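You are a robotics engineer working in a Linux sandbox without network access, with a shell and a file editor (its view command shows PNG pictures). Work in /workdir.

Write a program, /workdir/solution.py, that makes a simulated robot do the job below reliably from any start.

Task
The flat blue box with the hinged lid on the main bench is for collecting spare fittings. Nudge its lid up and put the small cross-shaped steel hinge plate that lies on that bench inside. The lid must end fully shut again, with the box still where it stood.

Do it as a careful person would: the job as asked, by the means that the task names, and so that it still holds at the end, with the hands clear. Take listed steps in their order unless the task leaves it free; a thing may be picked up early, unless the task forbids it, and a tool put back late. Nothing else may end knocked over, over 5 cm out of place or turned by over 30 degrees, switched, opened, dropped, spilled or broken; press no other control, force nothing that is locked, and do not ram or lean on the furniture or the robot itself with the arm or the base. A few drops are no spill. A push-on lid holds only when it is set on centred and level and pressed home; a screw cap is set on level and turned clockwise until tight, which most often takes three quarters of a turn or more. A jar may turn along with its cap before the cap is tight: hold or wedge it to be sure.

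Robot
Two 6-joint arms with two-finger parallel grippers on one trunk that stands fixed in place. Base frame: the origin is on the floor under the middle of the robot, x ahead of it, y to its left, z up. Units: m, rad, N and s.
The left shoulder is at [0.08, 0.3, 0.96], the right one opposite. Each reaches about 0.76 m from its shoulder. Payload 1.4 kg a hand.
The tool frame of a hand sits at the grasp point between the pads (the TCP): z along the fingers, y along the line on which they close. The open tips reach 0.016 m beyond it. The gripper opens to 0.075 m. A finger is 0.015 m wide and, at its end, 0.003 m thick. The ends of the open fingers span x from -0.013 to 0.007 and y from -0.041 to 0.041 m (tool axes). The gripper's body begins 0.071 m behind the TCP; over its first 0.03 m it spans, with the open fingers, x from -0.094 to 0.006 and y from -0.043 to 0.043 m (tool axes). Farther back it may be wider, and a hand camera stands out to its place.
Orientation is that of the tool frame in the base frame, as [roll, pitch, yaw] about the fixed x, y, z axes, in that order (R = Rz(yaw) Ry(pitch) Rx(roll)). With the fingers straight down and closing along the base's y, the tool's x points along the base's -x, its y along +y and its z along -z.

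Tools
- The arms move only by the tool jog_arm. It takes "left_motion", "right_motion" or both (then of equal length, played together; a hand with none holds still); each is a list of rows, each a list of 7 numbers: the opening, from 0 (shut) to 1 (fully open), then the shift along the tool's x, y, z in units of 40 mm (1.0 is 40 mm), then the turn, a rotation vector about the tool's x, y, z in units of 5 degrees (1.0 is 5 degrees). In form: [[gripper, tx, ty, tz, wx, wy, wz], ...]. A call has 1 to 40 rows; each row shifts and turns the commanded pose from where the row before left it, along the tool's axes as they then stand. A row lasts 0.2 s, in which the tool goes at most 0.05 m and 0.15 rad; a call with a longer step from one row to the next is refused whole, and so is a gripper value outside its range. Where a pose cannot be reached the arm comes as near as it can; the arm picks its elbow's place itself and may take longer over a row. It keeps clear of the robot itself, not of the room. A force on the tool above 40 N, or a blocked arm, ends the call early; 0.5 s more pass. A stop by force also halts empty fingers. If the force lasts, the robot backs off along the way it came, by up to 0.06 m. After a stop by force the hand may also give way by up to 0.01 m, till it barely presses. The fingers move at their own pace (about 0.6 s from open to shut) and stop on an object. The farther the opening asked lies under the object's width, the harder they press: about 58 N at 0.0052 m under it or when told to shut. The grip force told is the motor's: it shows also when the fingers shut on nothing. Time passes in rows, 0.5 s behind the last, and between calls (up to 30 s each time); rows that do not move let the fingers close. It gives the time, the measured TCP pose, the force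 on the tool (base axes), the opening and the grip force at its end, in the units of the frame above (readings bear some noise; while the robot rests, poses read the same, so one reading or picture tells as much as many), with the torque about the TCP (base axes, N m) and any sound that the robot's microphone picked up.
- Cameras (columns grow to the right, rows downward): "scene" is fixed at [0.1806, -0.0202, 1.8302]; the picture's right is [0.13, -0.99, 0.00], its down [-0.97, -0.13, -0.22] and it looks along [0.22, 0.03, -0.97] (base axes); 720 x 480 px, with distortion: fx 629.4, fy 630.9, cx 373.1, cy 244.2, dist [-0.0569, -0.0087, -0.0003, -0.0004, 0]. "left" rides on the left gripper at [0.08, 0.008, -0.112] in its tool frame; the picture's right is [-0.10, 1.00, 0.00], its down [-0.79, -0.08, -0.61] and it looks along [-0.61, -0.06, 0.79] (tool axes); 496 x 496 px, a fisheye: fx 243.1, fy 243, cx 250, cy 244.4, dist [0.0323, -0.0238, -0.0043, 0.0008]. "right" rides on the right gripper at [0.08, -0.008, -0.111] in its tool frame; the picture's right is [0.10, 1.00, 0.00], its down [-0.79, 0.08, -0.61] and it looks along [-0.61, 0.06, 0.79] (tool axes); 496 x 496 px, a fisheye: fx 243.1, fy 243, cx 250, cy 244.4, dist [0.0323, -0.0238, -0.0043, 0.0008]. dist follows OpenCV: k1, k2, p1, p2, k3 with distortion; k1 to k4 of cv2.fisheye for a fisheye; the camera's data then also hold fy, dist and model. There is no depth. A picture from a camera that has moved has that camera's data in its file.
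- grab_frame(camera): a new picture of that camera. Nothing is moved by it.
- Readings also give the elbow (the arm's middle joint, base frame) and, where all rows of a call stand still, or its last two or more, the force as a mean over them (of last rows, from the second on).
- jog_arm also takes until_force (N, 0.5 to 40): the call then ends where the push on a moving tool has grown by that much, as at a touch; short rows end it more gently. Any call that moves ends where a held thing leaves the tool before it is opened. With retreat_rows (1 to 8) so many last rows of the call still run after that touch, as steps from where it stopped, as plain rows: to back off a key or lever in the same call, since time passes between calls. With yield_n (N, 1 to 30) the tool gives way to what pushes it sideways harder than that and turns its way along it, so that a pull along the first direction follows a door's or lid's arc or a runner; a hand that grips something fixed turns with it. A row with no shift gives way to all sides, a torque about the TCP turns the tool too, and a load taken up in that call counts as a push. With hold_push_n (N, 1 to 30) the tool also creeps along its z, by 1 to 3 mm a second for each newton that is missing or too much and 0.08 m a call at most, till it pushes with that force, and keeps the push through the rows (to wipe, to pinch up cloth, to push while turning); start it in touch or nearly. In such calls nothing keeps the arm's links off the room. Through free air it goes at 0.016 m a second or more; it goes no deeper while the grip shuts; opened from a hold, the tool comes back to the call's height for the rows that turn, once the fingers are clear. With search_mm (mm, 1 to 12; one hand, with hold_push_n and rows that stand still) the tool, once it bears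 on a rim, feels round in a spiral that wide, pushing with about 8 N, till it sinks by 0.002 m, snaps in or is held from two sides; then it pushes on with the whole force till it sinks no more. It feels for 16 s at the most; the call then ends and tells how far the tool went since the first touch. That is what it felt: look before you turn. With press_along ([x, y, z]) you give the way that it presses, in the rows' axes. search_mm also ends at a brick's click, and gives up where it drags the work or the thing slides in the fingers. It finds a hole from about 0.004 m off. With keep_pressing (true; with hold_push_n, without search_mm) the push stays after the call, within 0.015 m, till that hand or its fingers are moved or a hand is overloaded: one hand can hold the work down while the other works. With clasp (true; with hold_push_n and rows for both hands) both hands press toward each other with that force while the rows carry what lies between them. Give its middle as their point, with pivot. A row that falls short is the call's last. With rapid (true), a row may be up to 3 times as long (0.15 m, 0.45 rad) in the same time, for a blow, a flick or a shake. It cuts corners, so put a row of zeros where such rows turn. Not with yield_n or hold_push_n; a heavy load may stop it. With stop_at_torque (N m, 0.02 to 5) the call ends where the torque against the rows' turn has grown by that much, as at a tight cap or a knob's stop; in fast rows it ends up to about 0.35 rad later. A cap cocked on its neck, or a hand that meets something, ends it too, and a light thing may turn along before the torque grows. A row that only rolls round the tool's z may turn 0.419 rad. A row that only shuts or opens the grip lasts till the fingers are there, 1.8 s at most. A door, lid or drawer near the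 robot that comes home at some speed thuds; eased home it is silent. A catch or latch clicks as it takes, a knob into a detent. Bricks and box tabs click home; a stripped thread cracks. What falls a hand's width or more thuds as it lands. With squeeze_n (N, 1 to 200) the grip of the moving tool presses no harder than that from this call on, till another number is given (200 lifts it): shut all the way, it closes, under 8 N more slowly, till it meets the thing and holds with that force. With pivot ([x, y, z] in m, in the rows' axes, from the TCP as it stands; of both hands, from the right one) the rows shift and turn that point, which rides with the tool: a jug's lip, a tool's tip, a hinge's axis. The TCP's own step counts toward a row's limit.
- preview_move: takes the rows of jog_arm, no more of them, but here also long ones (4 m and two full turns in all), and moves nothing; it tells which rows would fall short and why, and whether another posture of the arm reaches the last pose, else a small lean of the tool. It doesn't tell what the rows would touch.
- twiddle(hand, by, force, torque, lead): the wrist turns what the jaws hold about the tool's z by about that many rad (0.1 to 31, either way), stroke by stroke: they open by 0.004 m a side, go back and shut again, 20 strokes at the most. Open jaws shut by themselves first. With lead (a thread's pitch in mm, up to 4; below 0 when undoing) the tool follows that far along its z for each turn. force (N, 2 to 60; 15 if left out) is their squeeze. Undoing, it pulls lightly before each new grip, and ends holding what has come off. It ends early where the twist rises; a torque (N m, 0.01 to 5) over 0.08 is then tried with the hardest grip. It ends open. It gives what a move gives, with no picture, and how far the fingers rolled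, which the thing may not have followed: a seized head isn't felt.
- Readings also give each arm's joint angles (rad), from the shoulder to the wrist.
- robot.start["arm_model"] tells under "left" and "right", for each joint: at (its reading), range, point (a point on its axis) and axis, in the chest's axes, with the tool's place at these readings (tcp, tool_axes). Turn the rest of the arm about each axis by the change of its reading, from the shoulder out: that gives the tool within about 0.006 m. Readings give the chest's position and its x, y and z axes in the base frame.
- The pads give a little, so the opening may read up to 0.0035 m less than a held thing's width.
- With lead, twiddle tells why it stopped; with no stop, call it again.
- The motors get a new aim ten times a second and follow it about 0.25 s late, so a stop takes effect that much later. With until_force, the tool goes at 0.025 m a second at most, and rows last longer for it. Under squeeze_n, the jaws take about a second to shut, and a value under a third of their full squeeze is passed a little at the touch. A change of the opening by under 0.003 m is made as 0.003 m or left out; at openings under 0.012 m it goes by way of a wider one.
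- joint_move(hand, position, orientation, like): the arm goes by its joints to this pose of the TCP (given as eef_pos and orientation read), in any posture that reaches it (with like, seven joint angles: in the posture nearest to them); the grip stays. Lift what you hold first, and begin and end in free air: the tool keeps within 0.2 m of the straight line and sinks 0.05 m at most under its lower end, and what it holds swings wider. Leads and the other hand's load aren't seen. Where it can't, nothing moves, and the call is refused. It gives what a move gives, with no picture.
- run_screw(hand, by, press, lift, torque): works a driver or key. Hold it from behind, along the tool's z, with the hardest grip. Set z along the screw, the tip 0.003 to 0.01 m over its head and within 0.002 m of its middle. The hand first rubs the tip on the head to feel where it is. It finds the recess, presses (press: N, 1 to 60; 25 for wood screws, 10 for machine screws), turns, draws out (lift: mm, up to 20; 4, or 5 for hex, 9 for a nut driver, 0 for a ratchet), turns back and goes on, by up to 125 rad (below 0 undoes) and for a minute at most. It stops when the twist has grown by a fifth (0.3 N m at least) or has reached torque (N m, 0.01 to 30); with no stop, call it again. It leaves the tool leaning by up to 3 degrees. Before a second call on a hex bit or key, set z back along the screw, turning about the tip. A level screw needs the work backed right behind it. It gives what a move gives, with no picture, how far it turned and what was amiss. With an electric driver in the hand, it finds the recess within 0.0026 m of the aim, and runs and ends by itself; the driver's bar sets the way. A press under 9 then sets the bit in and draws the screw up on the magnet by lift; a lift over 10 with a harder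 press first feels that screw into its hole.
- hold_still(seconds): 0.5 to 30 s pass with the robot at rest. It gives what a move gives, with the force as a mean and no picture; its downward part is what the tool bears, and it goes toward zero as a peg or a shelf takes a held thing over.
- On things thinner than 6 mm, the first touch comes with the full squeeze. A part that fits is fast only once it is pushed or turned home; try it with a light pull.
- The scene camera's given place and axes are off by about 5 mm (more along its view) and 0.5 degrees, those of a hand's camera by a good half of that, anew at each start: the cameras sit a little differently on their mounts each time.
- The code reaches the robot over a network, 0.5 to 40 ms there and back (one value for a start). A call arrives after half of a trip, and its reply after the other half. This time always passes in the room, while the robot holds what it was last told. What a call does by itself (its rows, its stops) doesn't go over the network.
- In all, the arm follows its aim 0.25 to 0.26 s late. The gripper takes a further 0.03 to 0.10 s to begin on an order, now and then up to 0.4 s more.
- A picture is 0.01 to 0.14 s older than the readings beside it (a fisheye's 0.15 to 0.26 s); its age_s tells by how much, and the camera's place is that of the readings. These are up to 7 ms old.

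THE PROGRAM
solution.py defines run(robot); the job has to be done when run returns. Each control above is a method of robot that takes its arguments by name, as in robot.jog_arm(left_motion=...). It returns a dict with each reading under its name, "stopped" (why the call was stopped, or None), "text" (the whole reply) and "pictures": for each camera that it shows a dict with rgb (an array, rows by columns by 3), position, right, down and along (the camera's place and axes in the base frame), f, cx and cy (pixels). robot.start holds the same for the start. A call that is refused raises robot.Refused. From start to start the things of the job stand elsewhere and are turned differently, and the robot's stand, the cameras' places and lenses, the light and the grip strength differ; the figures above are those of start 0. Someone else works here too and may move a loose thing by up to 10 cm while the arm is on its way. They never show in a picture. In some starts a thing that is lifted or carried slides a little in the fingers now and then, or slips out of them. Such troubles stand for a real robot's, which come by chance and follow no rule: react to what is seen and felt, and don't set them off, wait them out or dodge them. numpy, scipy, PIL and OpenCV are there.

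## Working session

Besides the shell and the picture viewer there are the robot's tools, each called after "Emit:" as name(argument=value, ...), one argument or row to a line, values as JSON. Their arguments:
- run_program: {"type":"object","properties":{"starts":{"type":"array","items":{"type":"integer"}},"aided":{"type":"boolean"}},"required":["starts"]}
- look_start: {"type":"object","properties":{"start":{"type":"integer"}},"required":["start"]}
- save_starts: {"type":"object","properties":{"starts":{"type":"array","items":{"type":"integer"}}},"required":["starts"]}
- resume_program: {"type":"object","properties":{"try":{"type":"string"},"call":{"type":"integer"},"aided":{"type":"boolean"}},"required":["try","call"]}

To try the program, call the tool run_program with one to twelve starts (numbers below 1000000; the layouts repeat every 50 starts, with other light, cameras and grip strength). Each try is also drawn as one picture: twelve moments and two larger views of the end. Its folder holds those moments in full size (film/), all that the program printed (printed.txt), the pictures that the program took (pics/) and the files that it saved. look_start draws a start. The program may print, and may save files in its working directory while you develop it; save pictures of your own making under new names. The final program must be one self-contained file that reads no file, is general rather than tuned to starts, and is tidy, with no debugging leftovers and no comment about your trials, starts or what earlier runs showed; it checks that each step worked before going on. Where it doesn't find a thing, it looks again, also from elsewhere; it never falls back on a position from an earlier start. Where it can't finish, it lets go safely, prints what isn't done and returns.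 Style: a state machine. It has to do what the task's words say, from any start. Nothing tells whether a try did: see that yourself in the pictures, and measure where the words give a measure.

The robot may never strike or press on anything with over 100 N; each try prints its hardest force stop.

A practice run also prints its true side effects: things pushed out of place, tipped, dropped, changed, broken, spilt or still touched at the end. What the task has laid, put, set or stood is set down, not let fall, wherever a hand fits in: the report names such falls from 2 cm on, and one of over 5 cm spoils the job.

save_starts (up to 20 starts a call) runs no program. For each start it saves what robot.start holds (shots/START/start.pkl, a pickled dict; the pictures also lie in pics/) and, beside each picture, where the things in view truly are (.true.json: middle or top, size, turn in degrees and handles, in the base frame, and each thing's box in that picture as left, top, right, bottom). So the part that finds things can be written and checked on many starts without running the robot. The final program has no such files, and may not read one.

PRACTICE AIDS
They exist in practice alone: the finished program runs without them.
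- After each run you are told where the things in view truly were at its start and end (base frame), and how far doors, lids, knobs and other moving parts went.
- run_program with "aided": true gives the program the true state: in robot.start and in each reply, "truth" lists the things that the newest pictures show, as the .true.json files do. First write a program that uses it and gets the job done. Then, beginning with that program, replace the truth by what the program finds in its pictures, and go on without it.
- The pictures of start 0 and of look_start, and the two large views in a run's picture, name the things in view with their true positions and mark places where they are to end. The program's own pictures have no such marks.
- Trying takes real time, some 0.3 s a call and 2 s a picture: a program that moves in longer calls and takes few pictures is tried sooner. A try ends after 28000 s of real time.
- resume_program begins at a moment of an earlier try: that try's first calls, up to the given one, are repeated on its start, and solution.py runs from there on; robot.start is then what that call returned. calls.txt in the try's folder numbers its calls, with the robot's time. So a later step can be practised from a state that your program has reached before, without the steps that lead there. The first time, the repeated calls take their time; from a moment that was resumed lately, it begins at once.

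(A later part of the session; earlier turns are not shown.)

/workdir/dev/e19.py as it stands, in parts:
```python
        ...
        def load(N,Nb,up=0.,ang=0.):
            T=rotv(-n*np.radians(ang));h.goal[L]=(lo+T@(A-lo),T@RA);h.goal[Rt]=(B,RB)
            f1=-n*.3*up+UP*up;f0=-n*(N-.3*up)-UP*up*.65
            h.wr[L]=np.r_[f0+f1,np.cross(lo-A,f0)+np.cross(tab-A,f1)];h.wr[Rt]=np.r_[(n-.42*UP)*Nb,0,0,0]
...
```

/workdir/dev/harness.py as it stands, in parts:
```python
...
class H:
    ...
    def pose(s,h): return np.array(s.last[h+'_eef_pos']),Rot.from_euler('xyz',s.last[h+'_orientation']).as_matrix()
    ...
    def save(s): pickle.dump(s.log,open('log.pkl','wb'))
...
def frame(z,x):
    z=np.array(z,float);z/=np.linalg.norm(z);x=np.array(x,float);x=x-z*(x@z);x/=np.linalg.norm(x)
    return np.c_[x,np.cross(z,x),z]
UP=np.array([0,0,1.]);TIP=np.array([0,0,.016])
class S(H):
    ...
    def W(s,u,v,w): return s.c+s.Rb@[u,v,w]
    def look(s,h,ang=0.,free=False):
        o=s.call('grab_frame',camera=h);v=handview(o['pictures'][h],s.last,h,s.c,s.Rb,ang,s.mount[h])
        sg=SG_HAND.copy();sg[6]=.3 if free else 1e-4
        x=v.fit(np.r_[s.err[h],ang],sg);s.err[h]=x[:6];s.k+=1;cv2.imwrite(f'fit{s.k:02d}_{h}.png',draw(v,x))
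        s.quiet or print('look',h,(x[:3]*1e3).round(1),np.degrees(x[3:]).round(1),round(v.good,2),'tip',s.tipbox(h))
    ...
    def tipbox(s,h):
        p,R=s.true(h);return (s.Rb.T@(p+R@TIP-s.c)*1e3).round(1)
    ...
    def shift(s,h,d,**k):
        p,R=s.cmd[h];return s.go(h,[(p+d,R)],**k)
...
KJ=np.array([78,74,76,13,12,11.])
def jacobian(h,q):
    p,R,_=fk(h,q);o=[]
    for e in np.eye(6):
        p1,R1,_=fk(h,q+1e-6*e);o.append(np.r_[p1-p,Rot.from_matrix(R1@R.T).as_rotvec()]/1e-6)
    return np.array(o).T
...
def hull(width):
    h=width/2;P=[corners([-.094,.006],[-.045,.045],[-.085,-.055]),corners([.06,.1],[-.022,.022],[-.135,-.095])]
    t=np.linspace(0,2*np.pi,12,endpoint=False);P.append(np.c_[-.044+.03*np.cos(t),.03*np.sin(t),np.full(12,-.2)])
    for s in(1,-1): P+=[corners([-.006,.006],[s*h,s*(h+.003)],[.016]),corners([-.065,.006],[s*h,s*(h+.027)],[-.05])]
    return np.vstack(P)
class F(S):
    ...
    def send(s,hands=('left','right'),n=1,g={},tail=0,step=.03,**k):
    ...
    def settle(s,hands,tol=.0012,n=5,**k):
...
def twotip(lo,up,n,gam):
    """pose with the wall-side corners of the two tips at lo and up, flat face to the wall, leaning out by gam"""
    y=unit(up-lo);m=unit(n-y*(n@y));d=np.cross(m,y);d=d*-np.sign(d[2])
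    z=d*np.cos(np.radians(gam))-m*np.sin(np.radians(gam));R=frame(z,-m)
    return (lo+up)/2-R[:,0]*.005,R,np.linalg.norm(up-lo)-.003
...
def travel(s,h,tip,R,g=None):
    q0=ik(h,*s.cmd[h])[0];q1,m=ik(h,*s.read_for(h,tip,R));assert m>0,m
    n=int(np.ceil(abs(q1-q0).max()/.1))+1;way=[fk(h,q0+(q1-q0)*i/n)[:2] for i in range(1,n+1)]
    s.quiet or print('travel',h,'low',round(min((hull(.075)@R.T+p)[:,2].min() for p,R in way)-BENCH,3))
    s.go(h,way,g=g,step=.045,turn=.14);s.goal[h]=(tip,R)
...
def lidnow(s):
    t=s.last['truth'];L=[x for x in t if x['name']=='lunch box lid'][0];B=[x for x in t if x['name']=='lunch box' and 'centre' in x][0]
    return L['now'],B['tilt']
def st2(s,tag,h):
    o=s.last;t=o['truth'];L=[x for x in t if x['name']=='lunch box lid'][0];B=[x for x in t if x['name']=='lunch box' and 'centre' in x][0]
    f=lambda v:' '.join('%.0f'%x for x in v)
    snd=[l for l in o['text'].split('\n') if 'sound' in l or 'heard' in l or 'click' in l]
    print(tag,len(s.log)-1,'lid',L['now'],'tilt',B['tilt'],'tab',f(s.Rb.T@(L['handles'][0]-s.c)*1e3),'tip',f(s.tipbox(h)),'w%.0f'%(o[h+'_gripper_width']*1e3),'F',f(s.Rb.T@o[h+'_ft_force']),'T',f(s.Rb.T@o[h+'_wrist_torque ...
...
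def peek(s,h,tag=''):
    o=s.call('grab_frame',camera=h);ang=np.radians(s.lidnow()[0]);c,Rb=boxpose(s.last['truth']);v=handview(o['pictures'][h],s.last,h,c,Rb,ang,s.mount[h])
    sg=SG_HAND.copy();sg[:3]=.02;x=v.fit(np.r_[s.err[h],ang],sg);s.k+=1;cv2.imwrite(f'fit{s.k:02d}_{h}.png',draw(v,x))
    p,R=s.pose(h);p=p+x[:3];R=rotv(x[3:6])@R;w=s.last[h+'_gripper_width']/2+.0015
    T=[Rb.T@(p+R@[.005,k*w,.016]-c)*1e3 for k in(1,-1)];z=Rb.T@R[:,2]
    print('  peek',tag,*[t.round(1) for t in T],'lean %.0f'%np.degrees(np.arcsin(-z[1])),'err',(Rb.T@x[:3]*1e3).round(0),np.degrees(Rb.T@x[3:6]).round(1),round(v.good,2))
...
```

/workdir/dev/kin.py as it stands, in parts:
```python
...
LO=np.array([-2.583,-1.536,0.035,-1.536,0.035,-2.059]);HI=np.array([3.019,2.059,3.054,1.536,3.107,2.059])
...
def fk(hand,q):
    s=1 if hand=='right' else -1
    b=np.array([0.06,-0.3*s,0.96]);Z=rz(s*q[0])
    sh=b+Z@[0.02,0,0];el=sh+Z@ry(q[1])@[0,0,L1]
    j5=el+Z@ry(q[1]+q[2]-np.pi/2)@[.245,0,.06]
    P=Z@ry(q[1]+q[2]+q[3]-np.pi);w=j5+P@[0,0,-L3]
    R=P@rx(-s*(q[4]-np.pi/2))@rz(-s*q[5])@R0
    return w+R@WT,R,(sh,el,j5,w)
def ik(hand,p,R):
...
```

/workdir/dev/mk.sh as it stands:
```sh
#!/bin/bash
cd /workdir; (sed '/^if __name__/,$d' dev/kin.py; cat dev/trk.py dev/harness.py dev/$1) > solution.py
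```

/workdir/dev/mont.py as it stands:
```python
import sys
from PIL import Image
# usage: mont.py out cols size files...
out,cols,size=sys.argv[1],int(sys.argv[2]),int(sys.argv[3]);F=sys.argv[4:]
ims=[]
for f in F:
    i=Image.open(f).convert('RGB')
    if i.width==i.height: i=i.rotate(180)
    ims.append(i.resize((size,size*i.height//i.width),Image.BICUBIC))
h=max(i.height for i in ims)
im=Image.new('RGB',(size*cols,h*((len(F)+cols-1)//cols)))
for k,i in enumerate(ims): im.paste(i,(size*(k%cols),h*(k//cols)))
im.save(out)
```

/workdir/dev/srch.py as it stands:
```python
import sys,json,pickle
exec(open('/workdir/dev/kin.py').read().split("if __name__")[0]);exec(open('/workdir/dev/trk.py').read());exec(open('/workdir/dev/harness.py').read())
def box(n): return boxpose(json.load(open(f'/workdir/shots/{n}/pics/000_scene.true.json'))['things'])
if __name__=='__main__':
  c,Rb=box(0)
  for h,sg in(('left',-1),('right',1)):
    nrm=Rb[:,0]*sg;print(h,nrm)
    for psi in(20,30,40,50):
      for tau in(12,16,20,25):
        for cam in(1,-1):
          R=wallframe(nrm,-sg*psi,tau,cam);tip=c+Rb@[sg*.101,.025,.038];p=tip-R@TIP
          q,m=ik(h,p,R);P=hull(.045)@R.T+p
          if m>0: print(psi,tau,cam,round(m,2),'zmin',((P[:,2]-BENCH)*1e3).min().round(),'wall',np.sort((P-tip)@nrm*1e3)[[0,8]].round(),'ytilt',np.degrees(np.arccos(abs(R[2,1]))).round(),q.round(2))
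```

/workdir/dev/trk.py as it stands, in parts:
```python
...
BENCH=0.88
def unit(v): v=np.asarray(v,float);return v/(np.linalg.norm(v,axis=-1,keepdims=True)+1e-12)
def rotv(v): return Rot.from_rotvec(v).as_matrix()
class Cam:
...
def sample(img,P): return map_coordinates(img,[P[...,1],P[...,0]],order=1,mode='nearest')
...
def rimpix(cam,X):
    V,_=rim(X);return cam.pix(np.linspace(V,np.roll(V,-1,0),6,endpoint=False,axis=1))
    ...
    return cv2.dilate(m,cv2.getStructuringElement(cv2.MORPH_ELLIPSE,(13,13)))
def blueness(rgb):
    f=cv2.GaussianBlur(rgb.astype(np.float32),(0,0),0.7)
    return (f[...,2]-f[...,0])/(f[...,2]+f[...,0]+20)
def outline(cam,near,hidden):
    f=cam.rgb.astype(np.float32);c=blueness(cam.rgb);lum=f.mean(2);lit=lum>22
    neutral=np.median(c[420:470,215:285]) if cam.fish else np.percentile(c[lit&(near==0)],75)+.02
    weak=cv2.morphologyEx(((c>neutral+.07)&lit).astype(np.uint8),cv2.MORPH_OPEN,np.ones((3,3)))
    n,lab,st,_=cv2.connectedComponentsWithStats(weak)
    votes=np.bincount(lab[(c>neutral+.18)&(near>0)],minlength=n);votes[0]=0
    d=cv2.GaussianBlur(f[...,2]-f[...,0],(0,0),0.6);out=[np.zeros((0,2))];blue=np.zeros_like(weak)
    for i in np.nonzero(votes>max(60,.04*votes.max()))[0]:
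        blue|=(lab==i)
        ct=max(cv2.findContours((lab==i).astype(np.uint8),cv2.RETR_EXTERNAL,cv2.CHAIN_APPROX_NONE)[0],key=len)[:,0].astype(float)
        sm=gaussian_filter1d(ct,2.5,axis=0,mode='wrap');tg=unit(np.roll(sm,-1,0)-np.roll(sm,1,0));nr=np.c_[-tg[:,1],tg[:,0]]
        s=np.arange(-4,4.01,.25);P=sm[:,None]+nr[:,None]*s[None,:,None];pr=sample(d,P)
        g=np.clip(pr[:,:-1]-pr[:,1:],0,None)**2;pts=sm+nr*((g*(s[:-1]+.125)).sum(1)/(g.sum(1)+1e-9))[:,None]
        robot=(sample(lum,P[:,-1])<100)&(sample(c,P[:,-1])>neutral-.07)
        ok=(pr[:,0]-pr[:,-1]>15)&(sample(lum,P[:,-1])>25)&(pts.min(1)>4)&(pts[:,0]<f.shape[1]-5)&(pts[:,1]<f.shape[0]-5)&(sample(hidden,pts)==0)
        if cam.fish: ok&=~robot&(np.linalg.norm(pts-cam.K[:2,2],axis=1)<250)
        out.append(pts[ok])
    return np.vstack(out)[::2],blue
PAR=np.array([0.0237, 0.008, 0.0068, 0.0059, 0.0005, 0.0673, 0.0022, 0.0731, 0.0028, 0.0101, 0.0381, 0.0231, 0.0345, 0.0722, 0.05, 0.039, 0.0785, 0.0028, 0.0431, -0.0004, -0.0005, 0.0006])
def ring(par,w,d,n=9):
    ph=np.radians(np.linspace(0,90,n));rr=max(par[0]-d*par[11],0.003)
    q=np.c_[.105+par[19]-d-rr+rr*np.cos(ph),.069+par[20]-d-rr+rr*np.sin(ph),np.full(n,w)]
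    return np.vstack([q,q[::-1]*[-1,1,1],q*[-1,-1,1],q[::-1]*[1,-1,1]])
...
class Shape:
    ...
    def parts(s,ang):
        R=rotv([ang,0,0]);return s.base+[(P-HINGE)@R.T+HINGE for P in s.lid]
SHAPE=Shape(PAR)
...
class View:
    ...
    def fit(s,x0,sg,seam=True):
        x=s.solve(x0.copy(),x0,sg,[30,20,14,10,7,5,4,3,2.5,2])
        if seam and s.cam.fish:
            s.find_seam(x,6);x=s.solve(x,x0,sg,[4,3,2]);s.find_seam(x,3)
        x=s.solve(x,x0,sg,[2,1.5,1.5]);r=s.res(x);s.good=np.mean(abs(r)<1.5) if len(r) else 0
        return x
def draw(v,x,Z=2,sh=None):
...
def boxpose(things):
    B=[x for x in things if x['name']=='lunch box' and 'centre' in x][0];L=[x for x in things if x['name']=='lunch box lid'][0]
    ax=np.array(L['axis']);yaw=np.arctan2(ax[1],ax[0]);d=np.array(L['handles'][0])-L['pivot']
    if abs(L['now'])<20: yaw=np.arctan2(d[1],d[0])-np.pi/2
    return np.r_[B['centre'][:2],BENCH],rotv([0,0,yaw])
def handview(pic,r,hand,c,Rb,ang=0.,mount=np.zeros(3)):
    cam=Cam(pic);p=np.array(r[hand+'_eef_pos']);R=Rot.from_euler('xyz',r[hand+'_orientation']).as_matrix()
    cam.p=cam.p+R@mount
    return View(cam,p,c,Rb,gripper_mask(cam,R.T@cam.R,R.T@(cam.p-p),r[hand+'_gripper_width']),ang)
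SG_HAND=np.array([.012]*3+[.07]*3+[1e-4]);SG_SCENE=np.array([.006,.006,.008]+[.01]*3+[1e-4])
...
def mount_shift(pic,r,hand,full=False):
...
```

View /workdir/dev/m0.png

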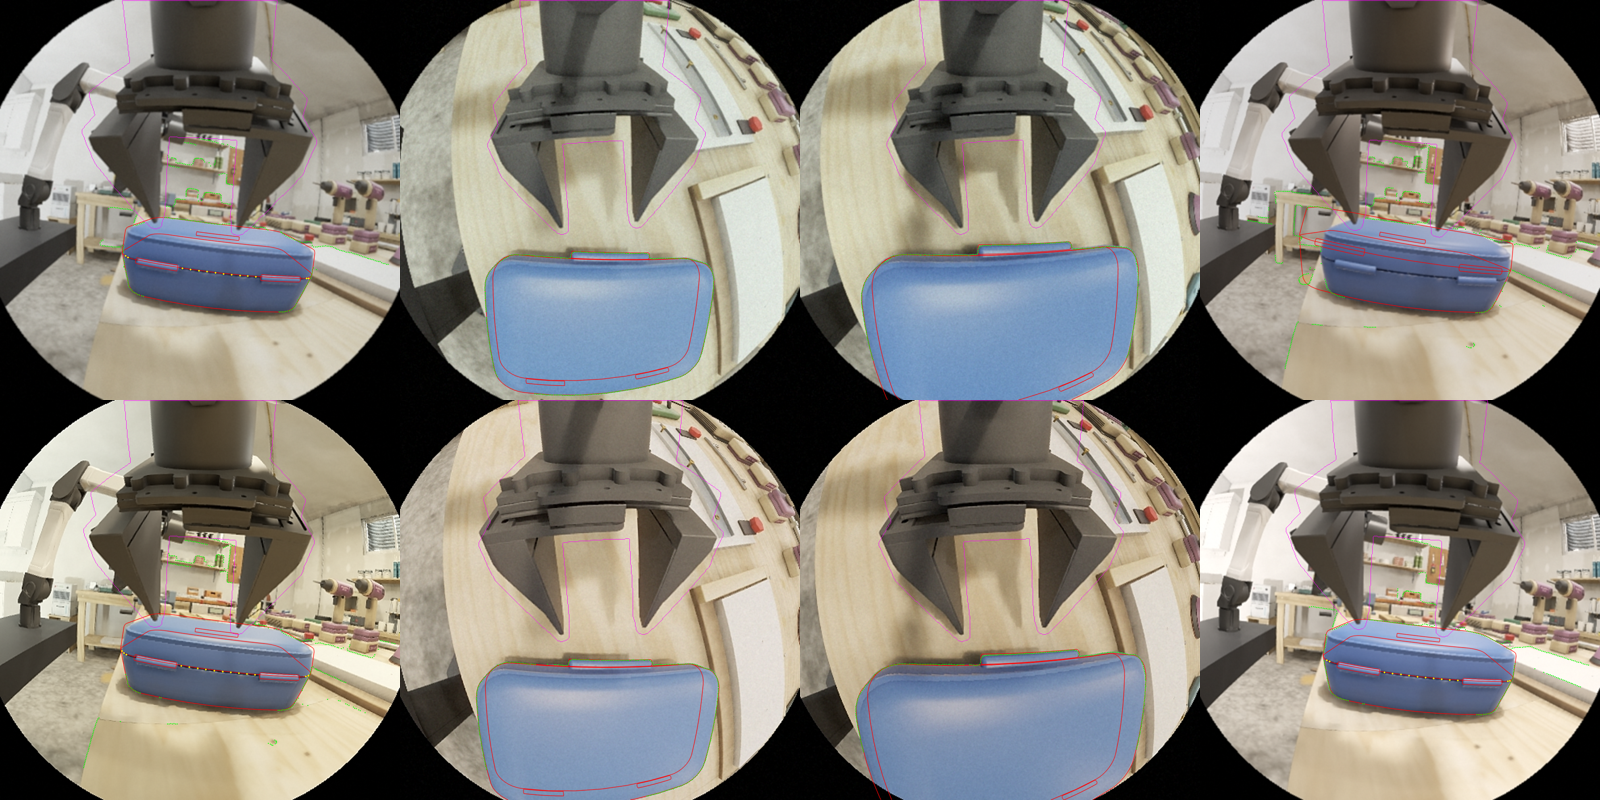

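```bash
cd /workdir/dev; cat > c1.py <<'E'
from srch import *
rows=[]
for n in range(50):
    d=pickle.load(open(f'../shots/{n}/start.pkl','rb'));cam=Cam(d['pictures']['scene']);c,Rb=box(n)
    f=cv2.GaussianBlur(cam.rgb.astype(np.float32),(0,0),.8);L=np.log((f[...,2]+6)/(f[...,0]+6));G=np.log((f[...,1]+6)/np.sqrt((f[...,0]+6)*(f[...,2]+6)))
    m=np.zeros(L.shape,np.uint8)
    for P in SHAPE.parts(0): cv2.fillPoly(m,[rimpix(cam,(P@Rb.T+c-cam.p)@cam.R).round().astype(np.int32)],1)
    i=cv2.erode(m,np.ones((13,13)))>0;o=(cv2.dilate(m,np.ones((25,25)))==0)&(f.mean(2)>30)
    rows.append([n,*np.percentile(L[i],[2,10,50,90]),*np.percentile(L[o],[50,90,99,99.9]),np.median(G[i]),np.median(f[i].mean(1))])
R=np.array(rows);np.set_printoptions(precision=2)
print('box p2 p10 p50 p90 | other p50 p90 p99 p99.9 | G lum')
print(R[:,1:].min(0));print(R[:,1:].max(0))
D=R[:,1:9]-R[:,3:4];print(D.min(0));print(D.max(0));print(R[np.argsort(D[:,7])[-5:]]);print(R[np.argsort(D[:,1])[:5]])
E
python c1.py
```

```text
box p2 p10 p50 p90 | other p50 p90 p99 p99.9 | G lum
[ -0.21   0.11   0.17   0.33  -0.22  -0.12  -0.09  -0.08  -0.06 114.51]
[  0.36   0.44   0.53   0.66  -0.01   0.12   0.15   0.31  -0.   184.14]
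[-0.56 -0.13  0.    0.04 -0.6  -0.49 -0.47 -0.42]
[-0.03 -0.03  0.    0.22 -0.29 -0.21 -0.18 -0.05]
[[  2.     0.1    0.11   0.17   0.33  -0.18  -0.06  -0.04   0.08  -0.04 171.84]
 [ 48.     0.21   0.23   0.3    0.47  -0.1    0.01   0.1    0.21  -0.02 156.85]
 [ 46.     0.15   0.17   0.21   0.41  -0.15  -0.05  -0.02   0.13  -0.04 175.97]
 [ 22.     0.19   0.22   0.27   0.48  -0.09   0.01   0.04   0.21  -0.03 168.01]
 [  6.     0.17   0.18   0.24   0.46  -0.12  -0.03   0.06   0.19  -0.02 170.66]]
[[ 16.     0.02   0.29   0.41   0.56  -0.18  -0.04  -0.01   0.19  -0.   114.51]
 [ 43.     0.28   0.32   0.45   0.6   -0.06   0.05   0.07   0.21  -0.03 136.52]
 [ 20.     0.28   0.36   0.47   0.58  -0.03   0.05   0.07   0.08  -0.03 151.14]
 [ 39.     0.09   0.25   0.36   0.54  -0.09   0.     0.02   0.02  -0.05 176.79]
 [ 19.     0.26   0.34   0.45   0.54  -0.1    0.01   0.15   0.25  -0.03 146.67]]
```

```bash
cd /workdir/dev; python - <<'E'
s=open('trk.py').read()
a=s.index('def blueness');b=s.index('PAR=np.array')
new='''def blueness(rgb):
    f=cv2.GaussianBlur(rgb.astype(np.float32),(0,0),0.8)
    return np.log((f[...,2]+6)/(f[...,0]+6))
def outline(cam,near,hidden):
    f=cam.rgb.astype(np.float32);c=blueness(cam.rgb);lum=f.mean(2);lit=lum>22
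    inside=c[lit&(near>0)&(hidden==0)]
    if len(inside)<200: return np.zeros((0,2)),np.zeros_like(near)
    top=np.percentile(inside,85);rest=c[(lum>60)&(near==0)&(c<top-.15)];neutral=np.percentile(rest,90)
    own=np.median(inside[inside>neutral+.1]) if (inside>neutral+.1).sum()>100 else neutral+.3
    level=max(neutral+.4*(own-neutral),own-.35)
    weak=cv2.morphologyEx(((c>level)&lit).astype(np.uint8),cv2.MORPH_OPEN,np.ones((3,3)))
    n,lab,st,_=cv2.connectedComponentsWithStats(weak)
    votes=np.bincount(lab[(c>own-.05)&(near>0)],minlength=n);votes[0]=0
    d=cv2.GaussianBlur(f[...,2]-f[...,0],(0,0),0.6);out=[np.zeros((0,2))];blue=np.zeros_like(weak)
    for i in np.nonzero(votes>max(60,.04*votes.max()))[0]:
        blue|=(lab==i)
        ct=max(cv2.findContours((lab==i).astype(np.uint8),cv2.RETR_EXTERNAL,cv2.CHAIN_APPROX_NONE)[0],key=len)[:,0].astype(float)
        sm=gaussian_filter1d(ct,2.5,axis=0,mode='wrap');tg=unit(np.roll(sm,-1,0)-np.roll(sm,1,0));nr=np.c_[-tg[:,1],tg[:,0]]
        s=np.arange(-4,4.01,.25);P=sm[:,None]+nr[:,None]*s[None,:,None];pr=sample(d,P)
        g=np.clip(pr[:,:-1]-pr[:,1:],0,None)**2;pts=sm+nr*((g*(s[:-1]+.125)).sum(1)/(g.sum(1)+1e-9))[:,None]
        ok=(pr[:,0]-pr[:,-1]>15)&(sample(lum,P[:,-1])>25)&(pts.min(1)>4)&(pts[:,0]<f.shape[1]-5)&(pts[:,1]<f.shape[0]-5)&(sample(hidden,pts)==0)
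        if cam.fish: ok&=np.linalg.norm(pts-cam.K[:2,2],axis=1)<250
        out.append(pts[ok])
    return np.vstack(out)[::2],blue
'''
open('trk.py','w').write(s[:a]+new+s[b:])
E
cat > c2.py <<'E'
from srch import *
import glob,time
k=0
for run in sorted(glob.glob('../runs/03[234]*')):
    log=pickle.load(open(run+'/log.pkl','rb'));st=log[0][2];last=st
    M={h:mount_shift(st['pictures'][h],st,h) for h in('left','right')}
    for name,a,o in log[1:]:
        if name=='grab_frame' and a['camera']!='scene':
            h=a['camera'];c,Rb=boxpose(last['truth']);t=time.time()
            v=handview(o['pictures'][h],last,h,c,Rb,0.,np.zeros(3) if M[h] is None else M[h]);x=v.fit(np.zeros(7),SG_HAND)
            if h=='right' or k%3==0: print(run[-12:],h,len(v.pts),len(v.si),(x[:3]*1e3).round(1),np.degrees(x[3:6]).round(1),round(v.good,2),'%.1fs'%(time.time()-t))
            cv2.imwrite(f'/tmp/f_{h}_{k:02d}.png',draw(v,x));k+=1
        elif 'left_eef_pos' in o: last=o
E
python c2.py; python mont.py m0.png 4 400 $(ls /tmp/f_right_*.png | head -8)
```

```text
/032_start38 right 260 14 [ 3.7 -0.1  0.7] [-2.6 -1.9  1. ] 0.97 0.1s
/032_start38 right 247 11 [ 2.   2.8 -6.9] [-1.1 -3.3 -0.9] 0.96 0.1s
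/032_start38 left 347 0 [ 7.6 11.2 -8.6] [1.1 7.4 3.3] 0.99 0.1s
033_start138 right 259 15 [ 2.5 -0.1 -3.4] [-2.9 -1.8  0.9] 0.97 0.1s
033_start138 left 286 0 [ 11.9  15.3 -22.8] [-0.9  8.6  4.3] 0.96 0.1s
033_start188 right 256 14 [ 2.9 -0.3 -2.5] [-2.9 -1.6  0.6] 0.96 0.1s
033_start188 left 283 0 [ 5.   3.7 -7.3] [0.8 6.7 3.4] 0.98 0.1s
033_start238 right 258 13 [ 2.8  0.7 -3.8] [-3.2 -1.7  1. ] 0.97 0.1s
033_start238 left 297 0 [ 4.2  4.6 -7.7] [-0.   6.9  2.9] 0.99 0.1s
/033_start38 right 259 13 [4.  0.1 0.4] [-2.6 -1.8  1. ] 0.98 0.1s
/033_start38 left 298 0 [ 10.8  13.5 -28.1] [-2.9  9.8  3.6] 0.93 0.1s
/033_start88 right 261 13 [4.  0.8 0.7] [-2.9 -1.7  0.8] 0.98 0.1s
/033_start88 left 315 0 [ 2.9  5.4 -4.7] [-0.1  7.1  3.2] 0.98 0.1s
/033_start88 left 280 0 [  3.8  12.7 -11. ] [-0.5  5.4  3.4] 1.0 0.1s
034_start138 right 261 14 [ 2.8 -0.3 -3.7] [-2.9 -1.7  1. ] 0.97 0.1s
034_start138 left 289 0 [ 4.1  4.4 -5.4] [0.7 6.6 3.8] 0.96 0.1s
034_start188 right 259 12 [ 3.6  0.5 -4.2] [-2.7 -1.8  0.6] 0.95 0.1s
034_start188 left 281 0 [ 5.1  3.4 -6.4] [0.6 7.2 3.7] 0.98 0.1s
034_start238 right 260 14 [ 3.1  1.2 -4.1] [-3.1 -1.7  1.1] 0.96 0.1s
034_start238 left 271 0 [  4.8  -0.8 -10.7] [0.8 3.1 0.7] 0.65 0.1s
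```

View /workdir/dev/m0.png

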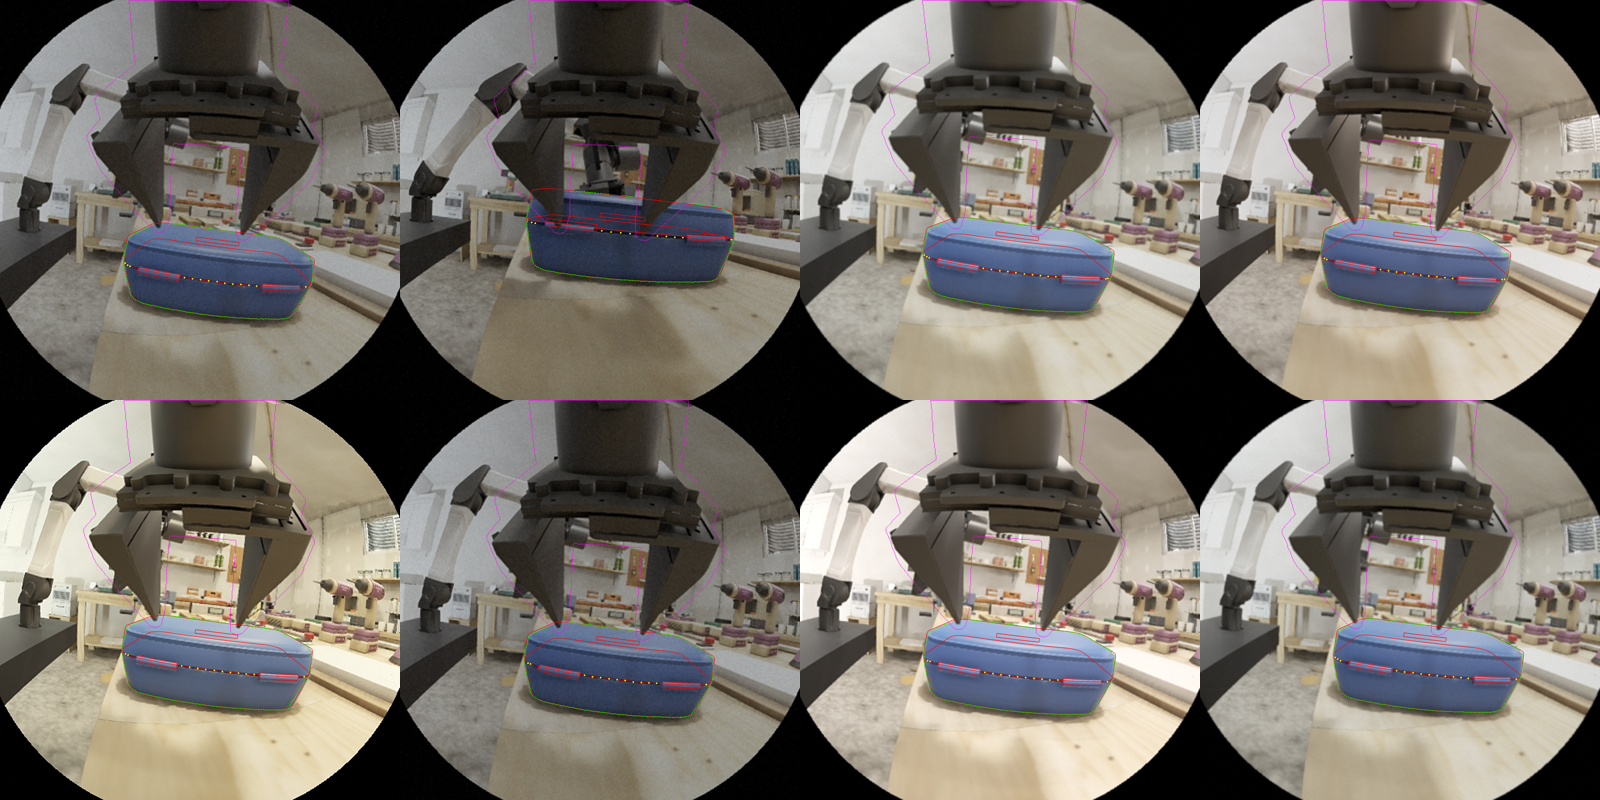

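```bash
cd /workdir/dev; cat > g1.py <<'E'
from srch import *
FAC=np.array([1.15,1.15,1.15,1.06,1.06,1.06])
def chk(h,tip,R,w):
    q,m=ik(h,tip-R@TIP,R)
    if q is None: return -1,0,-1,None
    w=w.copy();w[3:]+=np.cross(R@TIP,w[:3]);dq=jacobian(h,q).T@w/KJ;qc=q+dq*FAC
    return m,np.linalg.norm(fk(h,qc)[0]-fk(h,q+dq*(FAC-1))[0]),min((qc-LO).min(),(HI-qc).min(),qc[2]-A2),fk(h,qc)[:2]
for gam in(30,33,36,39):
    c=np.array([.48,.03,BENCH]);Rb=rotv([0,0,np.radians(-19)]);W=lambda *p:c+Rb@p;n=Rb[:,1]
    A,R,d=twotip(W(-.058,.0675,.028),W(.014,.0705,.041),n,gam);print(gam,round(d,3),'clear',((hull(d)@R.T+A-R@TIP)[:,2].min()-BENCH).round(4))
N=34
for cx in(.47,.51,.55):
  for cy in(-.08,-.03,.03):
    out=[]
    for tab in(55,70,85,100):
        c=np.array([cx,cy,BENCH]);Rb=rotv([0,0,np.radians(tab-90)]);W=lambda *p:c+Rb@p;n=Rb[:,1]
        lo=W(-.058,.0675,.028);A,R,d=twotip(lo,W(.014,.0705,.041),n,36);f=-n*N+UP*.2*N
        a=chk('left',A,R,np.r_[f,np.cross(lo-A,f)*.7])
        t=np.radians(38);RB=frame(n*np.cos(t)-UP*np.sin(t),-UP);b=chk('right',W(-.04,-.069,.054),RB,np.r_[(n-.35*UP)*N,0,0,0])
        out.append('%d: L%.2f %3.0f %.2f R%.2f %3.0f %.2f'%(tab,a[0],a[1]*1e3,a[2],b[0],b[1]*1e3,b[2]))
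    print(cx,cy,' | '.join(out))
E
python g1.py
```

```text
30 0.07 clear 0.0223
33 0.07 clear 0.0218
36 0.07 clear 0.0213
39 0.07 clear 0.0186
0.47 -0.08 55: L-1.00   0 -1.00 R0.79  82 0.84 | 70: L0.43 163 0.36 R0.79  78 0.56 | 85: L0.08 162 0.00 R0.65  94 0.35 | 100: L-0.27 187 -0.35 R0.19 108 0.15
0.47 -0.03 55: L-0.06 160 -0.28 R0.84  89 0.91 | 70: L0.56 151 0.44 R0.88  80 0.69 | 85: L0.21 148 0.13 R0.70  94 0.42 | 100: L-0.15 167 -0.23 R0.35 112 0.31
0.47 0.03 55: L-0.07 150 -0.36 R0.96  92 1.03 | 70: L0.46 141 0.32 R0.99  85 0.84 | 85: L0.38 135 0.31 R0.76  96 0.52 | 100: L0.01 144 -0.06 R0.53 118 0.34
0.51 -0.08 55: L-1.00   0 -1.00 R0.94  83 0.88 | 70: L0.42 177 0.39 R0.78  87 0.55 | 85: L0.12 173 0.04 R0.62 107 0.34 | 100: L-0.23 190 -0.31 R0.06 121 0.02
0.51 -0.03 55: L-1.00   0 -1.00 R0.99  87 1.01 | 70: L0.39 166 0.32 R0.86  87 0.66 | 85: L0.24 160 0.16 R0.69 107 0.40 | 100: L-0.12 172 -0.19 R0.21 126 0.22
0.51 0.03 55: L-1.00   0 -1.00 R1.10  88 1.16 | 70: L0.31 155 0.16 R0.96  89 0.79 | 85: L0.40 148 0.32 R0.75 109 0.49 | 100: L0.04 153 -0.04 R0.37 133 0.33
0.55 -0.08 55: L-1.00   0 -1.00 R1.00  86 0.85 | 70: L-1.00   0 -1.00 R0.77  98 0.53 | 85: L0.15 185 0.07 R0.53 121 0.34 | 100: L-0.19 195 -0.27 R-0.20 136 -0.25
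0.55 -0.03 55: L-1.00   0 -1.00 R1.09  87 0.97 | 70: L-1.00   0 -1.00 R0.84  97 0.63 | 85: L0.26 174 0.18 R0.67 122 0.39 | 100: L-0.09 180 -0.16 R-0.03 142 -0.03
0.55 0.03 55: L-1.00   0 -1.00 R1.19  87 1.11 | 70: L-1.00   0 -1.00 R0.93  97 0.75 | 85: L0.41 162 0.33 R0.73 124 0.47 | 100: L0.06 163 -0.02 R0.10 149 0.14
```

```bash
cd /workdir/dev; cat > e20.py <<'E'
FAC=np.array([1.15,1.15,1.15,1.06,1.06,1.06])
def run(robot):
    h=F(robot);n=h.Rb[:,1];u=h.Rb[:,0];L,Rt='left','right'
    for a in(L,Rt):
        if h.mount[a] is None: h.mount[a]=np.zeros(3)
    try:
        for a in(L,Rt): h.shift(a,UP*.11)
        lo=h.W(-.058,.0675,.028);tab=h.W(.014,.075,.048)
        A,RA,d=twotip(lo,h.W(0.014,.0700,.040),n,37)
        t=np.radians(38);RB=frame(n*np.cos(t)-UP*np.sin(t),-UP);E=h.W(-.04,-.069,.055);B=E+RB[:,0]*.005
        for a,t,R,g in((Rt,B-n*.02,RB,.8),(L,A+n*.02,RA,d/.075)):
            h.travel(a,t+UP*.09,R,g);h.goal[a]=(t+UP*.04,R);h.send([a]);h.look(a);h.goal[a]=(t,R);h.settle([a],tol=.003)
        h.look(L);h.look(Rt);h.goal={L:(A+n*.004,RA),Rt:(B-n*.004,RB)};h.settle([L,Rt])
        def load(N,U=0.,ang=0.):
            T=rotv(-n*np.radians(ang));h.goal[L]=(lo+T@(A-lo),T@RA);h.goal[Rt]=(B,RB)
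            f1=-n*.1*N+UP*U;f0=-n*.9*N
            h.wr[L]=np.r_[f0+f1,np.cross(lo-A,f0)+np.cross(tab-A,f1)];h.wr[Rt]=np.r_[(n-.35*UP)*N,0,0,0]
        def lag(): return np.linalg.norm(h.cmd[L][0]-h.pose(L)[0])
        for N in(4,14,22,28): load(N);o=h.send(n=2)
        N=min(34,N*.124/lag());load(N);o=h.send(n=2)
        h.st2('press %.0f %.3f'%(N,lag()),L);h.st2('brace',Rt);out=[]
        if PEEK: h.peek(L);h.peek(Rt)
        for k in range(1,12):
            if o['stopped']: return
            U=min(k*1.,7);load(N,U,2*k);o=h.send([L]);out.append('%d:%.1f,%d z%.0f T%.0f,%.0f'%(k,*h.lidnow(),h.tipbox(L)[2],n@o['left_wrist_torque']*10,o['left_wrist_torque'][2]*10))
            if PEEK and k%3==0: h.peek(L)
            if h.lidnow()[1]>=5 or h.lidnow()[0]>2: break
        print(' | '.join(out[-11 if PEEK else -3:]));h.st2('end %.3f'%lag(),L)
        for M in(20,10,3,0): load(M,M/N*U,2*k*M/N);h.send(n=2)
        h.goal={L:(A+n*.03,RA),Rt:(B-n*.03,RB)};h.send(n=3)
        if h.lidnow()[0]<1: return
        h.goal[L]=(A+n*.03+UP*.08,RA);h.send([L]);h.c,h.Rb=boxpose(h.last['truth'])
        R=frame(-UP+.3*np.array([1,-.3,0]),[-.8,-.6,0]);h.travel(L,h.W(0,.045,.10),R,0);h.settle([L]);h.look(L,np.radians(2.6));h.goal[L]=(h.W(0,.045,.082),R);h.settle([L])
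        fz=[]
        for i in range(24):
            h.shift(L,-UP*.004);fz.append((h.lidnow()[0],round(h.last['left_ft_force'][2],1)))
            if h.lidnow()[0]<.2: break
        print('CLOSE',len(fz),fz[-3:]);h.shift(L,UP*.09)
    finally: h.save()
PEEK=True
E
./mk.sh e20.py
```

```text
(no output)
```

Emit:
run_program(
  starts=[138],
  aided=true,
)

```text
start 138: the program ran to its end; ended at 33 s after 35 calls; force stops 0; side effects: none; picture: runs/035_start138/film.png
truly, at the start (base frame, m): hinge plate middle [0.505, 0.274, 0.884], turned -70.0 degrees; lunch box top [0.479, 0.034, 0.884], turned 161.0 degrees; round knob middle [0.535, -0.238, 0.892], turned 90.0 degrees; lunch box middle [0.479, 0.034, 0.901], turned 161.0 degrees; lunch box lid middle [0.48, 0.037, 0.947], turned to -0.0 degrees (shut 0.0, open 105.0); filled trim board middle [0.7, -0.35, 0.889], turned -88.0 degrees; freshly glued block middle [0.41, 0.69, 0.905], turned -88.0 degrees; freshly glued block middle [0.47, 0.69, 0.905], turned -90.0 degrees; dark pine sample middle [0.575, 0.64, 0.89], turned -87.0 degrees; middle runner screw middle [0.74, 0.35, 0.91], slid to 0.0 (shut 0.0, open 0.014); right runner screw middle [0.74, 0.24, 0.896], slid to 0.014 (shut 0.0, open 0.014); mitred return piece middle [0.67, -0.55, 0.889], turned -90.0 degrees
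truly, at the end (base frame, m): hinge plate middle [0.505, 0.274, 0.884], turned -70.0 degrees; round knob middle [0.535, -0.238, 0.892], turned 90.0 degrees; lunch box lid middle [0.477, 0.023, 0.947], turned to -0.0 degrees (shut 0.0, open 105.0); lunch box middle [0.476, 0.02, 0.901], turned 160.0 degrees; right runner screw middle [0.74, 0.24, 0.896], slid to 0.014 (shut 0.0, open 0.014); middle runner screw middle [0.74, 0.35, 0.91], slid to 0.0 (shut 0.0, open 0.014); marked drawer front middle [0.74, -0.03, 0.901], turned -90.0 degrees; filled trim board middle [0.7, -0.35, 0.889], turned -88.0 degrees; dark pine sample middle [0.575, 0.64, 0.89], turned -87.0 degrees; pale pine sample middle [0.65, 0.63, 0.89], turned -90.0 degrees
truly, parts that move: lunch box lid turns from 0 (shut) to 105 (open) degrees: -0 at the start, -0 to -0 on the way, -0 at the end; middle runner screw slides from 0 (shut) to 14 (open) mm: 0 at the start, 0 to 0 on the way, 0 at the end; right runner screw slides from 0 (shut) to 14 (open) mm: 14 at the start, 14 to 14 on the way, 14 at the end; left runner screw slides from 0 (shut) to 14 (open) mm: 0 at the start, 0 to 0 on the way, 0 at the end
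press 34 0.123 23 lid -0.0 tilt 0 tab -0 63 51 tip -21 50 32 w70 F -0 30 -4 T 0 -3 -4 
brace 23 lid -0.0 tilt 0 tab -0 63 51 tip -46 -70 40 w60 F -2 -32 8 T 1 -2 -1 
  peek  [-58.2  67.3  26.4] [13.7 70.7 38.1] lean 37 err [ 3. 20. -8.] [-0.2  6.7  2.9] 0.98
  peek  [-71.6 -71.8  33.2] [ -8.6 -72.6  32.4] lean -51 err [ 5. -1. -7.] [-2.2 -3.3 -1.2] 0.97
  peek  [-59.   65.5  17.5] [11.4 68.6 36.5] lean 38 err [  4.   7. -12.] [-3.   7.5  3.2] 0.96
1:-0.0,0 z23 T1,-0 | 2:0.0,0 z28 T1,1 | 3:0.0,2 z32 T1,1 | 4:0.0,6 z40 T1,1
end 0.136 30 lid 0.0 tilt 6 tab 2 56 64 tip -23 57 40 w70 F 7 6 -1 T 1 1 1
```

```bash
cd /workdir/dev; cat > lg3.py <<'E'
from srch import *
log=pickle.load(open(f'../runs/{sys.argv[1]}/log.pkl','rb'));c,Rb=boxpose(log[0][2]['truth']);f=lambda v:' '.join('%4.0f'%x for x in v)
for i in range(int(sys.argv[2]),min(len(log),int(sys.argv[3])+1)):
    name,a,o=log[i]
    if name=='grab_frame': continue
    L=[x for x in o['truth'] if x['name']=='lunch box lid'][0];s=''
    for h in('left','right'):
        R=Rot.from_euler('xyz',o[h+'_orientation']).as_matrix();s+=' | '+f(Rb.T@(o[h+'_eef_pos']+R@TIP-c)*1e3)+' F'+f(Rb.T@o[h+'_ft_force'])
    print(i,'tab',f(Rb.T@(L['handles'][0]-c)*1e3),'piv',f(Rb.T@(L['pivot']-c)*1e3),s,(o['stopped'] or '')[:40])
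E
python lg3.py 035_start138 16 31
```

```text
16 tab   -0   72   50 piv   -0  -71   44  |  -25   71   34 F   3    2   -1 |  -39  -82   54 F  -2   -2   -1 
17 tab   -0   72   50 piv   -0  -71   44  |  -25   71   35 F   3    2   -1 |  -39  -82   56 F  -4   -1   -1 
18 tab   -0   72   50 piv   -0  -71   44  |  -25   71   35 F   2    2   -1 |  -39  -81   56 F  -3   -2   -1 
19 tab   -0   65   51 piv   -1  -77   45  |  -25   61   37 F  -1    3   -2 |  -37  -76   59 F  -3   -7   -0 
20 tab   -0   66   51 piv    1  -77   45  |  -26   56   38 F  -6   10   -4 |  -38  -75   54 F  -2  -13    2 
21 tab    0   65   51 piv    1  -79   45  |  -25   51   38 F  -0   18   -2 |  -43  -77   47 F   3  -17    4 
22 tab   -0   63   51 piv   -0  -80   45  |  -25   47   37 F   9   28   -4 |  -45  -77   45 F  -2  -26    5 
23 tab   -0   63   51 piv   -0  -80   45  |  -24   44   37 F  -0   30   -4 |  -46  -76   45 F  -2  -32    8 
26 tab   -0   60   51 piv   -0  -83   45  |  -23   53   28 F   6    3   -2 |  -46  -85   40 F  -1   -2    2 
27 tab   -0   59   51 piv   -0  -83   44  |  -25   53   33 F   6    4   -2 |  -46  -85   40 F   1   -1    2 
28 tab    1   59   56 piv   -1  -85   44  |  -26   52   36 F   7    4   -2 |  -45  -85   40 F   1   -1    2 
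30 tab    2   56   64 piv   -0  -86   43  |  -26   51   45 F   7    6   -1 |  -46  -86   39 F   1   -2    2 
31 tab    2   58   50 piv    1  -85   45  |  -16   90   47 F  -6   -4   -1 |  -37 -107   40 F   5    4    1 
```

```bash
cd /workdir/dev; python - <<'E'
import pickle
log=pickle.load(open('../runs/035_start138/log.pkl','rb'))
for i in(23,24,26): print(i,log[i][0],str(log[i][1])[:400],'\n',log[i][2]['text'][:900],'\n')
E
sed -n 22,29p ../runs/035_start138/calls.txt | cut -c1-200
```

```text
23 jog_arm {'left_motion': [[0.9338126673601604, 0.23862698139281974, 0.06716479414066219, 0.12676088170892977, -0.18460865399805249, 0.3851366503237268, -0.08405883913192529], [0.9338126673601604, 0.23372319265758196, 0.06678243979676173, 0.1357786503872062, -0.1846086539980528, 0.38513665032372696, -0.08405883913192477]], 'right_motion': [[0.8, -0.11782625265991359, 0.06365501757937325, 0.11706423211806626 
 time_s: 23.9
left_eef_pos: [0.4701, 0.0942, 0.9293]
left_orientation: [-2.796, -0.63, -2.11]
left_ft_force: [9.5, 28.7, -3.8]
left_wrist_torque: [-0.07, -0.31, -0.38]
left_gripper_width: 0.07
left_grasp_force: 0.0
left_joint angles: [0.155, 0.648, 0.0, 1.435, 0.92, 0.874, 1.353]
left_elbow: [0.237, 0.272, 1.1709]
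right_eef_pos: [0.4077, -0.0361, 0.9341]
right_orientation: [3.025, 0.932, -1.981]
right_ft_force: [-11.9, -30.2, 8.0]
right_wrist_torque: [0.02, -0.21, -0.1]
right_gripper_width: 0.06
right_grasp_force: 0.1
right_joint angles: [0.457, 0.216, 0.0, 1.979, 0.213, 0.922, -0.506]
right_elbow: [0.1289, -0.2661, 1.2181]
left joints allow a turn about the tool's z of: [3.491, -0.524]
right joints allow a turn about the tool's z of: [2.618, -1.571]
chest position: [-0.0003, -0.0, 0.9601]
chest axes: [[1.0, 0.0, 0.0001], [0.0, 1.0, 0.0], [-0.0001, 0.0, 1.0]] 

24 grab_frame {'camera': 'left'} 
 taken 

26 jog_arm {'left_motion': [[0.9338126673601604, 0.13091176103647542, 0.0056713084958013756, -0.08165598112995555, 0.337653137936661, 0.15617609884102043, 0.49352639610011373]]} 
 time_s: 25.6
left_eef_pos: [0.4738, 0.1013, 0.9206]
left_orientation: [-2.763, -0.581, -2.131]
left_ft_force: [6.6, 0.6, -1.5]
left_wrist_torque: [0.16, 0.01, -0.04]
left_gripper_width: 0.07
left_grasp_force: 0.1
left_joint angles: [0.147, 0.637, 0.0, 1.47, 0.864, 0.908, 1.332]
left_elbow: [0.235, 0.274, 1.1719]
right_eef_pos: [0.405, -0.0435, 0.9302]
right_orientation: [3.02, 0.892, -2.004]
right_ft_force: [-1.6, -2.0, 1.9]
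right_wrist_torque: [-0.11, 0.04, 0.01]
right_gripper_width: 0.06
right_grasp_force: 0.1
right_joint angles: [0.454, 0.213, 0.0, 1.977, 0.257, 0.948, -0.511]
right_elbow: [0.1279, -0.2669, 1.2181]
left joints allow a turn about the tool's z of: [3.491, -0.698]
chest position: [-0.0002, -0.0, 0.9601]
chest axes: [[1.0, 0.0, 0.0], [0.0, 1.0, 0.0], [0.0, 0.0, 1.0]] 

22 22.9 s jog_arm
23 23.9 s jog_arm
24 23.9 s grab_frame
25 24.1 s grab_frame
26 25.6 s jog_arm
27 26.3 s jog_arm
28 27.0 s jog_arm
29 27.0 s grab_frame
```

```bash
cd /workdir/dev; sed -n 12,35p ../runs/035_start138/calls.txt | tr '\n' ';'; echo; sed -n 28,48p ../runs/023_start38/calls.txt | tr '\n' ';'; echo; python lg3.py 023_start38 30 46; python - <<'E'
import pickle
log=pickle.load(open('../runs/035_start138/log.pkl','rb'))
print([k for k in log[26][2] if k not in log[23][2]],[k for k in log[23][2] if k not in log[26][2]],log[26][2]['stopped'],log[25][2]['stopped'],log[25][2]['text'],log[24][2]['stopped'])
E
```

```text
12 15.8 s jog_arm;13 15.8 s grab_frame;14 16.0 s grab_frame;15 16.9 s jog_arm;16 17.6 s jog_arm;17 18.4 s jog_arm;18 19.1 s jog_arm;19 20.0 s jog_arm;20 21.0 s jog_arm;21 22.0 s jog_arm;22 22.9 s jog_arm;23 23.9 s jog_arm;24 23.9 s grab_frame;25 24.1 s grab_frame;26 25.6 s jog_arm;27 26.3 s jog_arm;28 27.0 s jog_arm;29 27.0 s grab_frame;30 27.9 s jog_arm;31 28.9 s jog_arm;32 29.8 s jog_arm;33 30.8 s jog_arm;34 31.7 s jog_arm;35 32.8 s jog_arm;
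28 26.2 s jog_arm;29 27.2 s jog_arm;30 28.1 s jog_arm;31 29.1 s jog_arm;32 30.0 s jog_arm;33 30.0 s grab_frame;34 30.1 s grab_frame;35 30.8 s jog_arm;36 30.8 s grab_frame;37 31.5 s jog_arm;38 31.5 s grab_frame;39 32.8 s jog_arm;40 32.8 s grab_frame;41 33.5 s jog_arm;42 33.5 s grab_frame;43 34.7 s jog_arm;44 34.7 s grab_frame;45 36.0 s jog_arm;46 36.0 s grab_frame;47 36.7 s jog_arm;48 36.7 s grab_frame;
30 tab   -0   70   51 piv    1  -74   45  |  -19   59   33 F  -1    8   -1 |  -15  -77   54 F  -3  -12    3 
31 tab   -1   69   51 piv    2  -74   45  |  -20   55   33 F   1   15   -3 |  -15  -76   54 F   3  -10   10 
32 tab   -2   69   51 piv    2  -74   45  |  -24   50   30 F   1   25   -2 |  -16  -74   53 F  -1  -27   11 
35 tab   -2   69   51 piv    2  -74   45  |  -23   49   28 F   5   25   -3 |  -16  -74   53 F   1  -25   14 
37 tab   -2   69   51 piv    2  -74   45  |  -21   50   30 F   6   23   -3 |  -16  -74   53 F  -0  -24   12 
39 tab   -2   69   51 piv    2  -74   45  |  -19   50   32 F   4   21   -2 |  -16  -74   53 F   0  -25   14 
41 tab   -2   69   51 piv    2  -74   45  |  -19   50   34 F   5   23   -2 |  -16  -74   53 F  -1  -24   14 
43 tab   -3   68   53 piv    2  -74   44  |  -20   50   36 F   3   21    3 |  -16  -75   53 F  -1  -25   14 
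45 tab   -3   68   55 piv    2  -75   44  |  -20   50   39 F   1   21    3 |  -16  -76   53 F   0  -24   14 
[] ["right joints allow a turn about the tool's z of"] None None taken None
```

```bash
cd /workdir; cat > solution.py <<'E'
import time
def run(robot):
    def z(tag,**k):
        o=robot.jog_arm(left_motion=[[.9338,0,0,0,0,0,0]]);print(tag,o['time_s'],o['left_ft_force'],o['right_ft_force'],o['stopped'])
    z('a');z('b')
    robot.grab_frame(camera='left');z('after grab')
    time.sleep(.15);z('sleep .15')
    time.sleep(.5);z('sleep .5')
    time.sleep(2);z('sleep 2')
E
```

```text
(no output)
```

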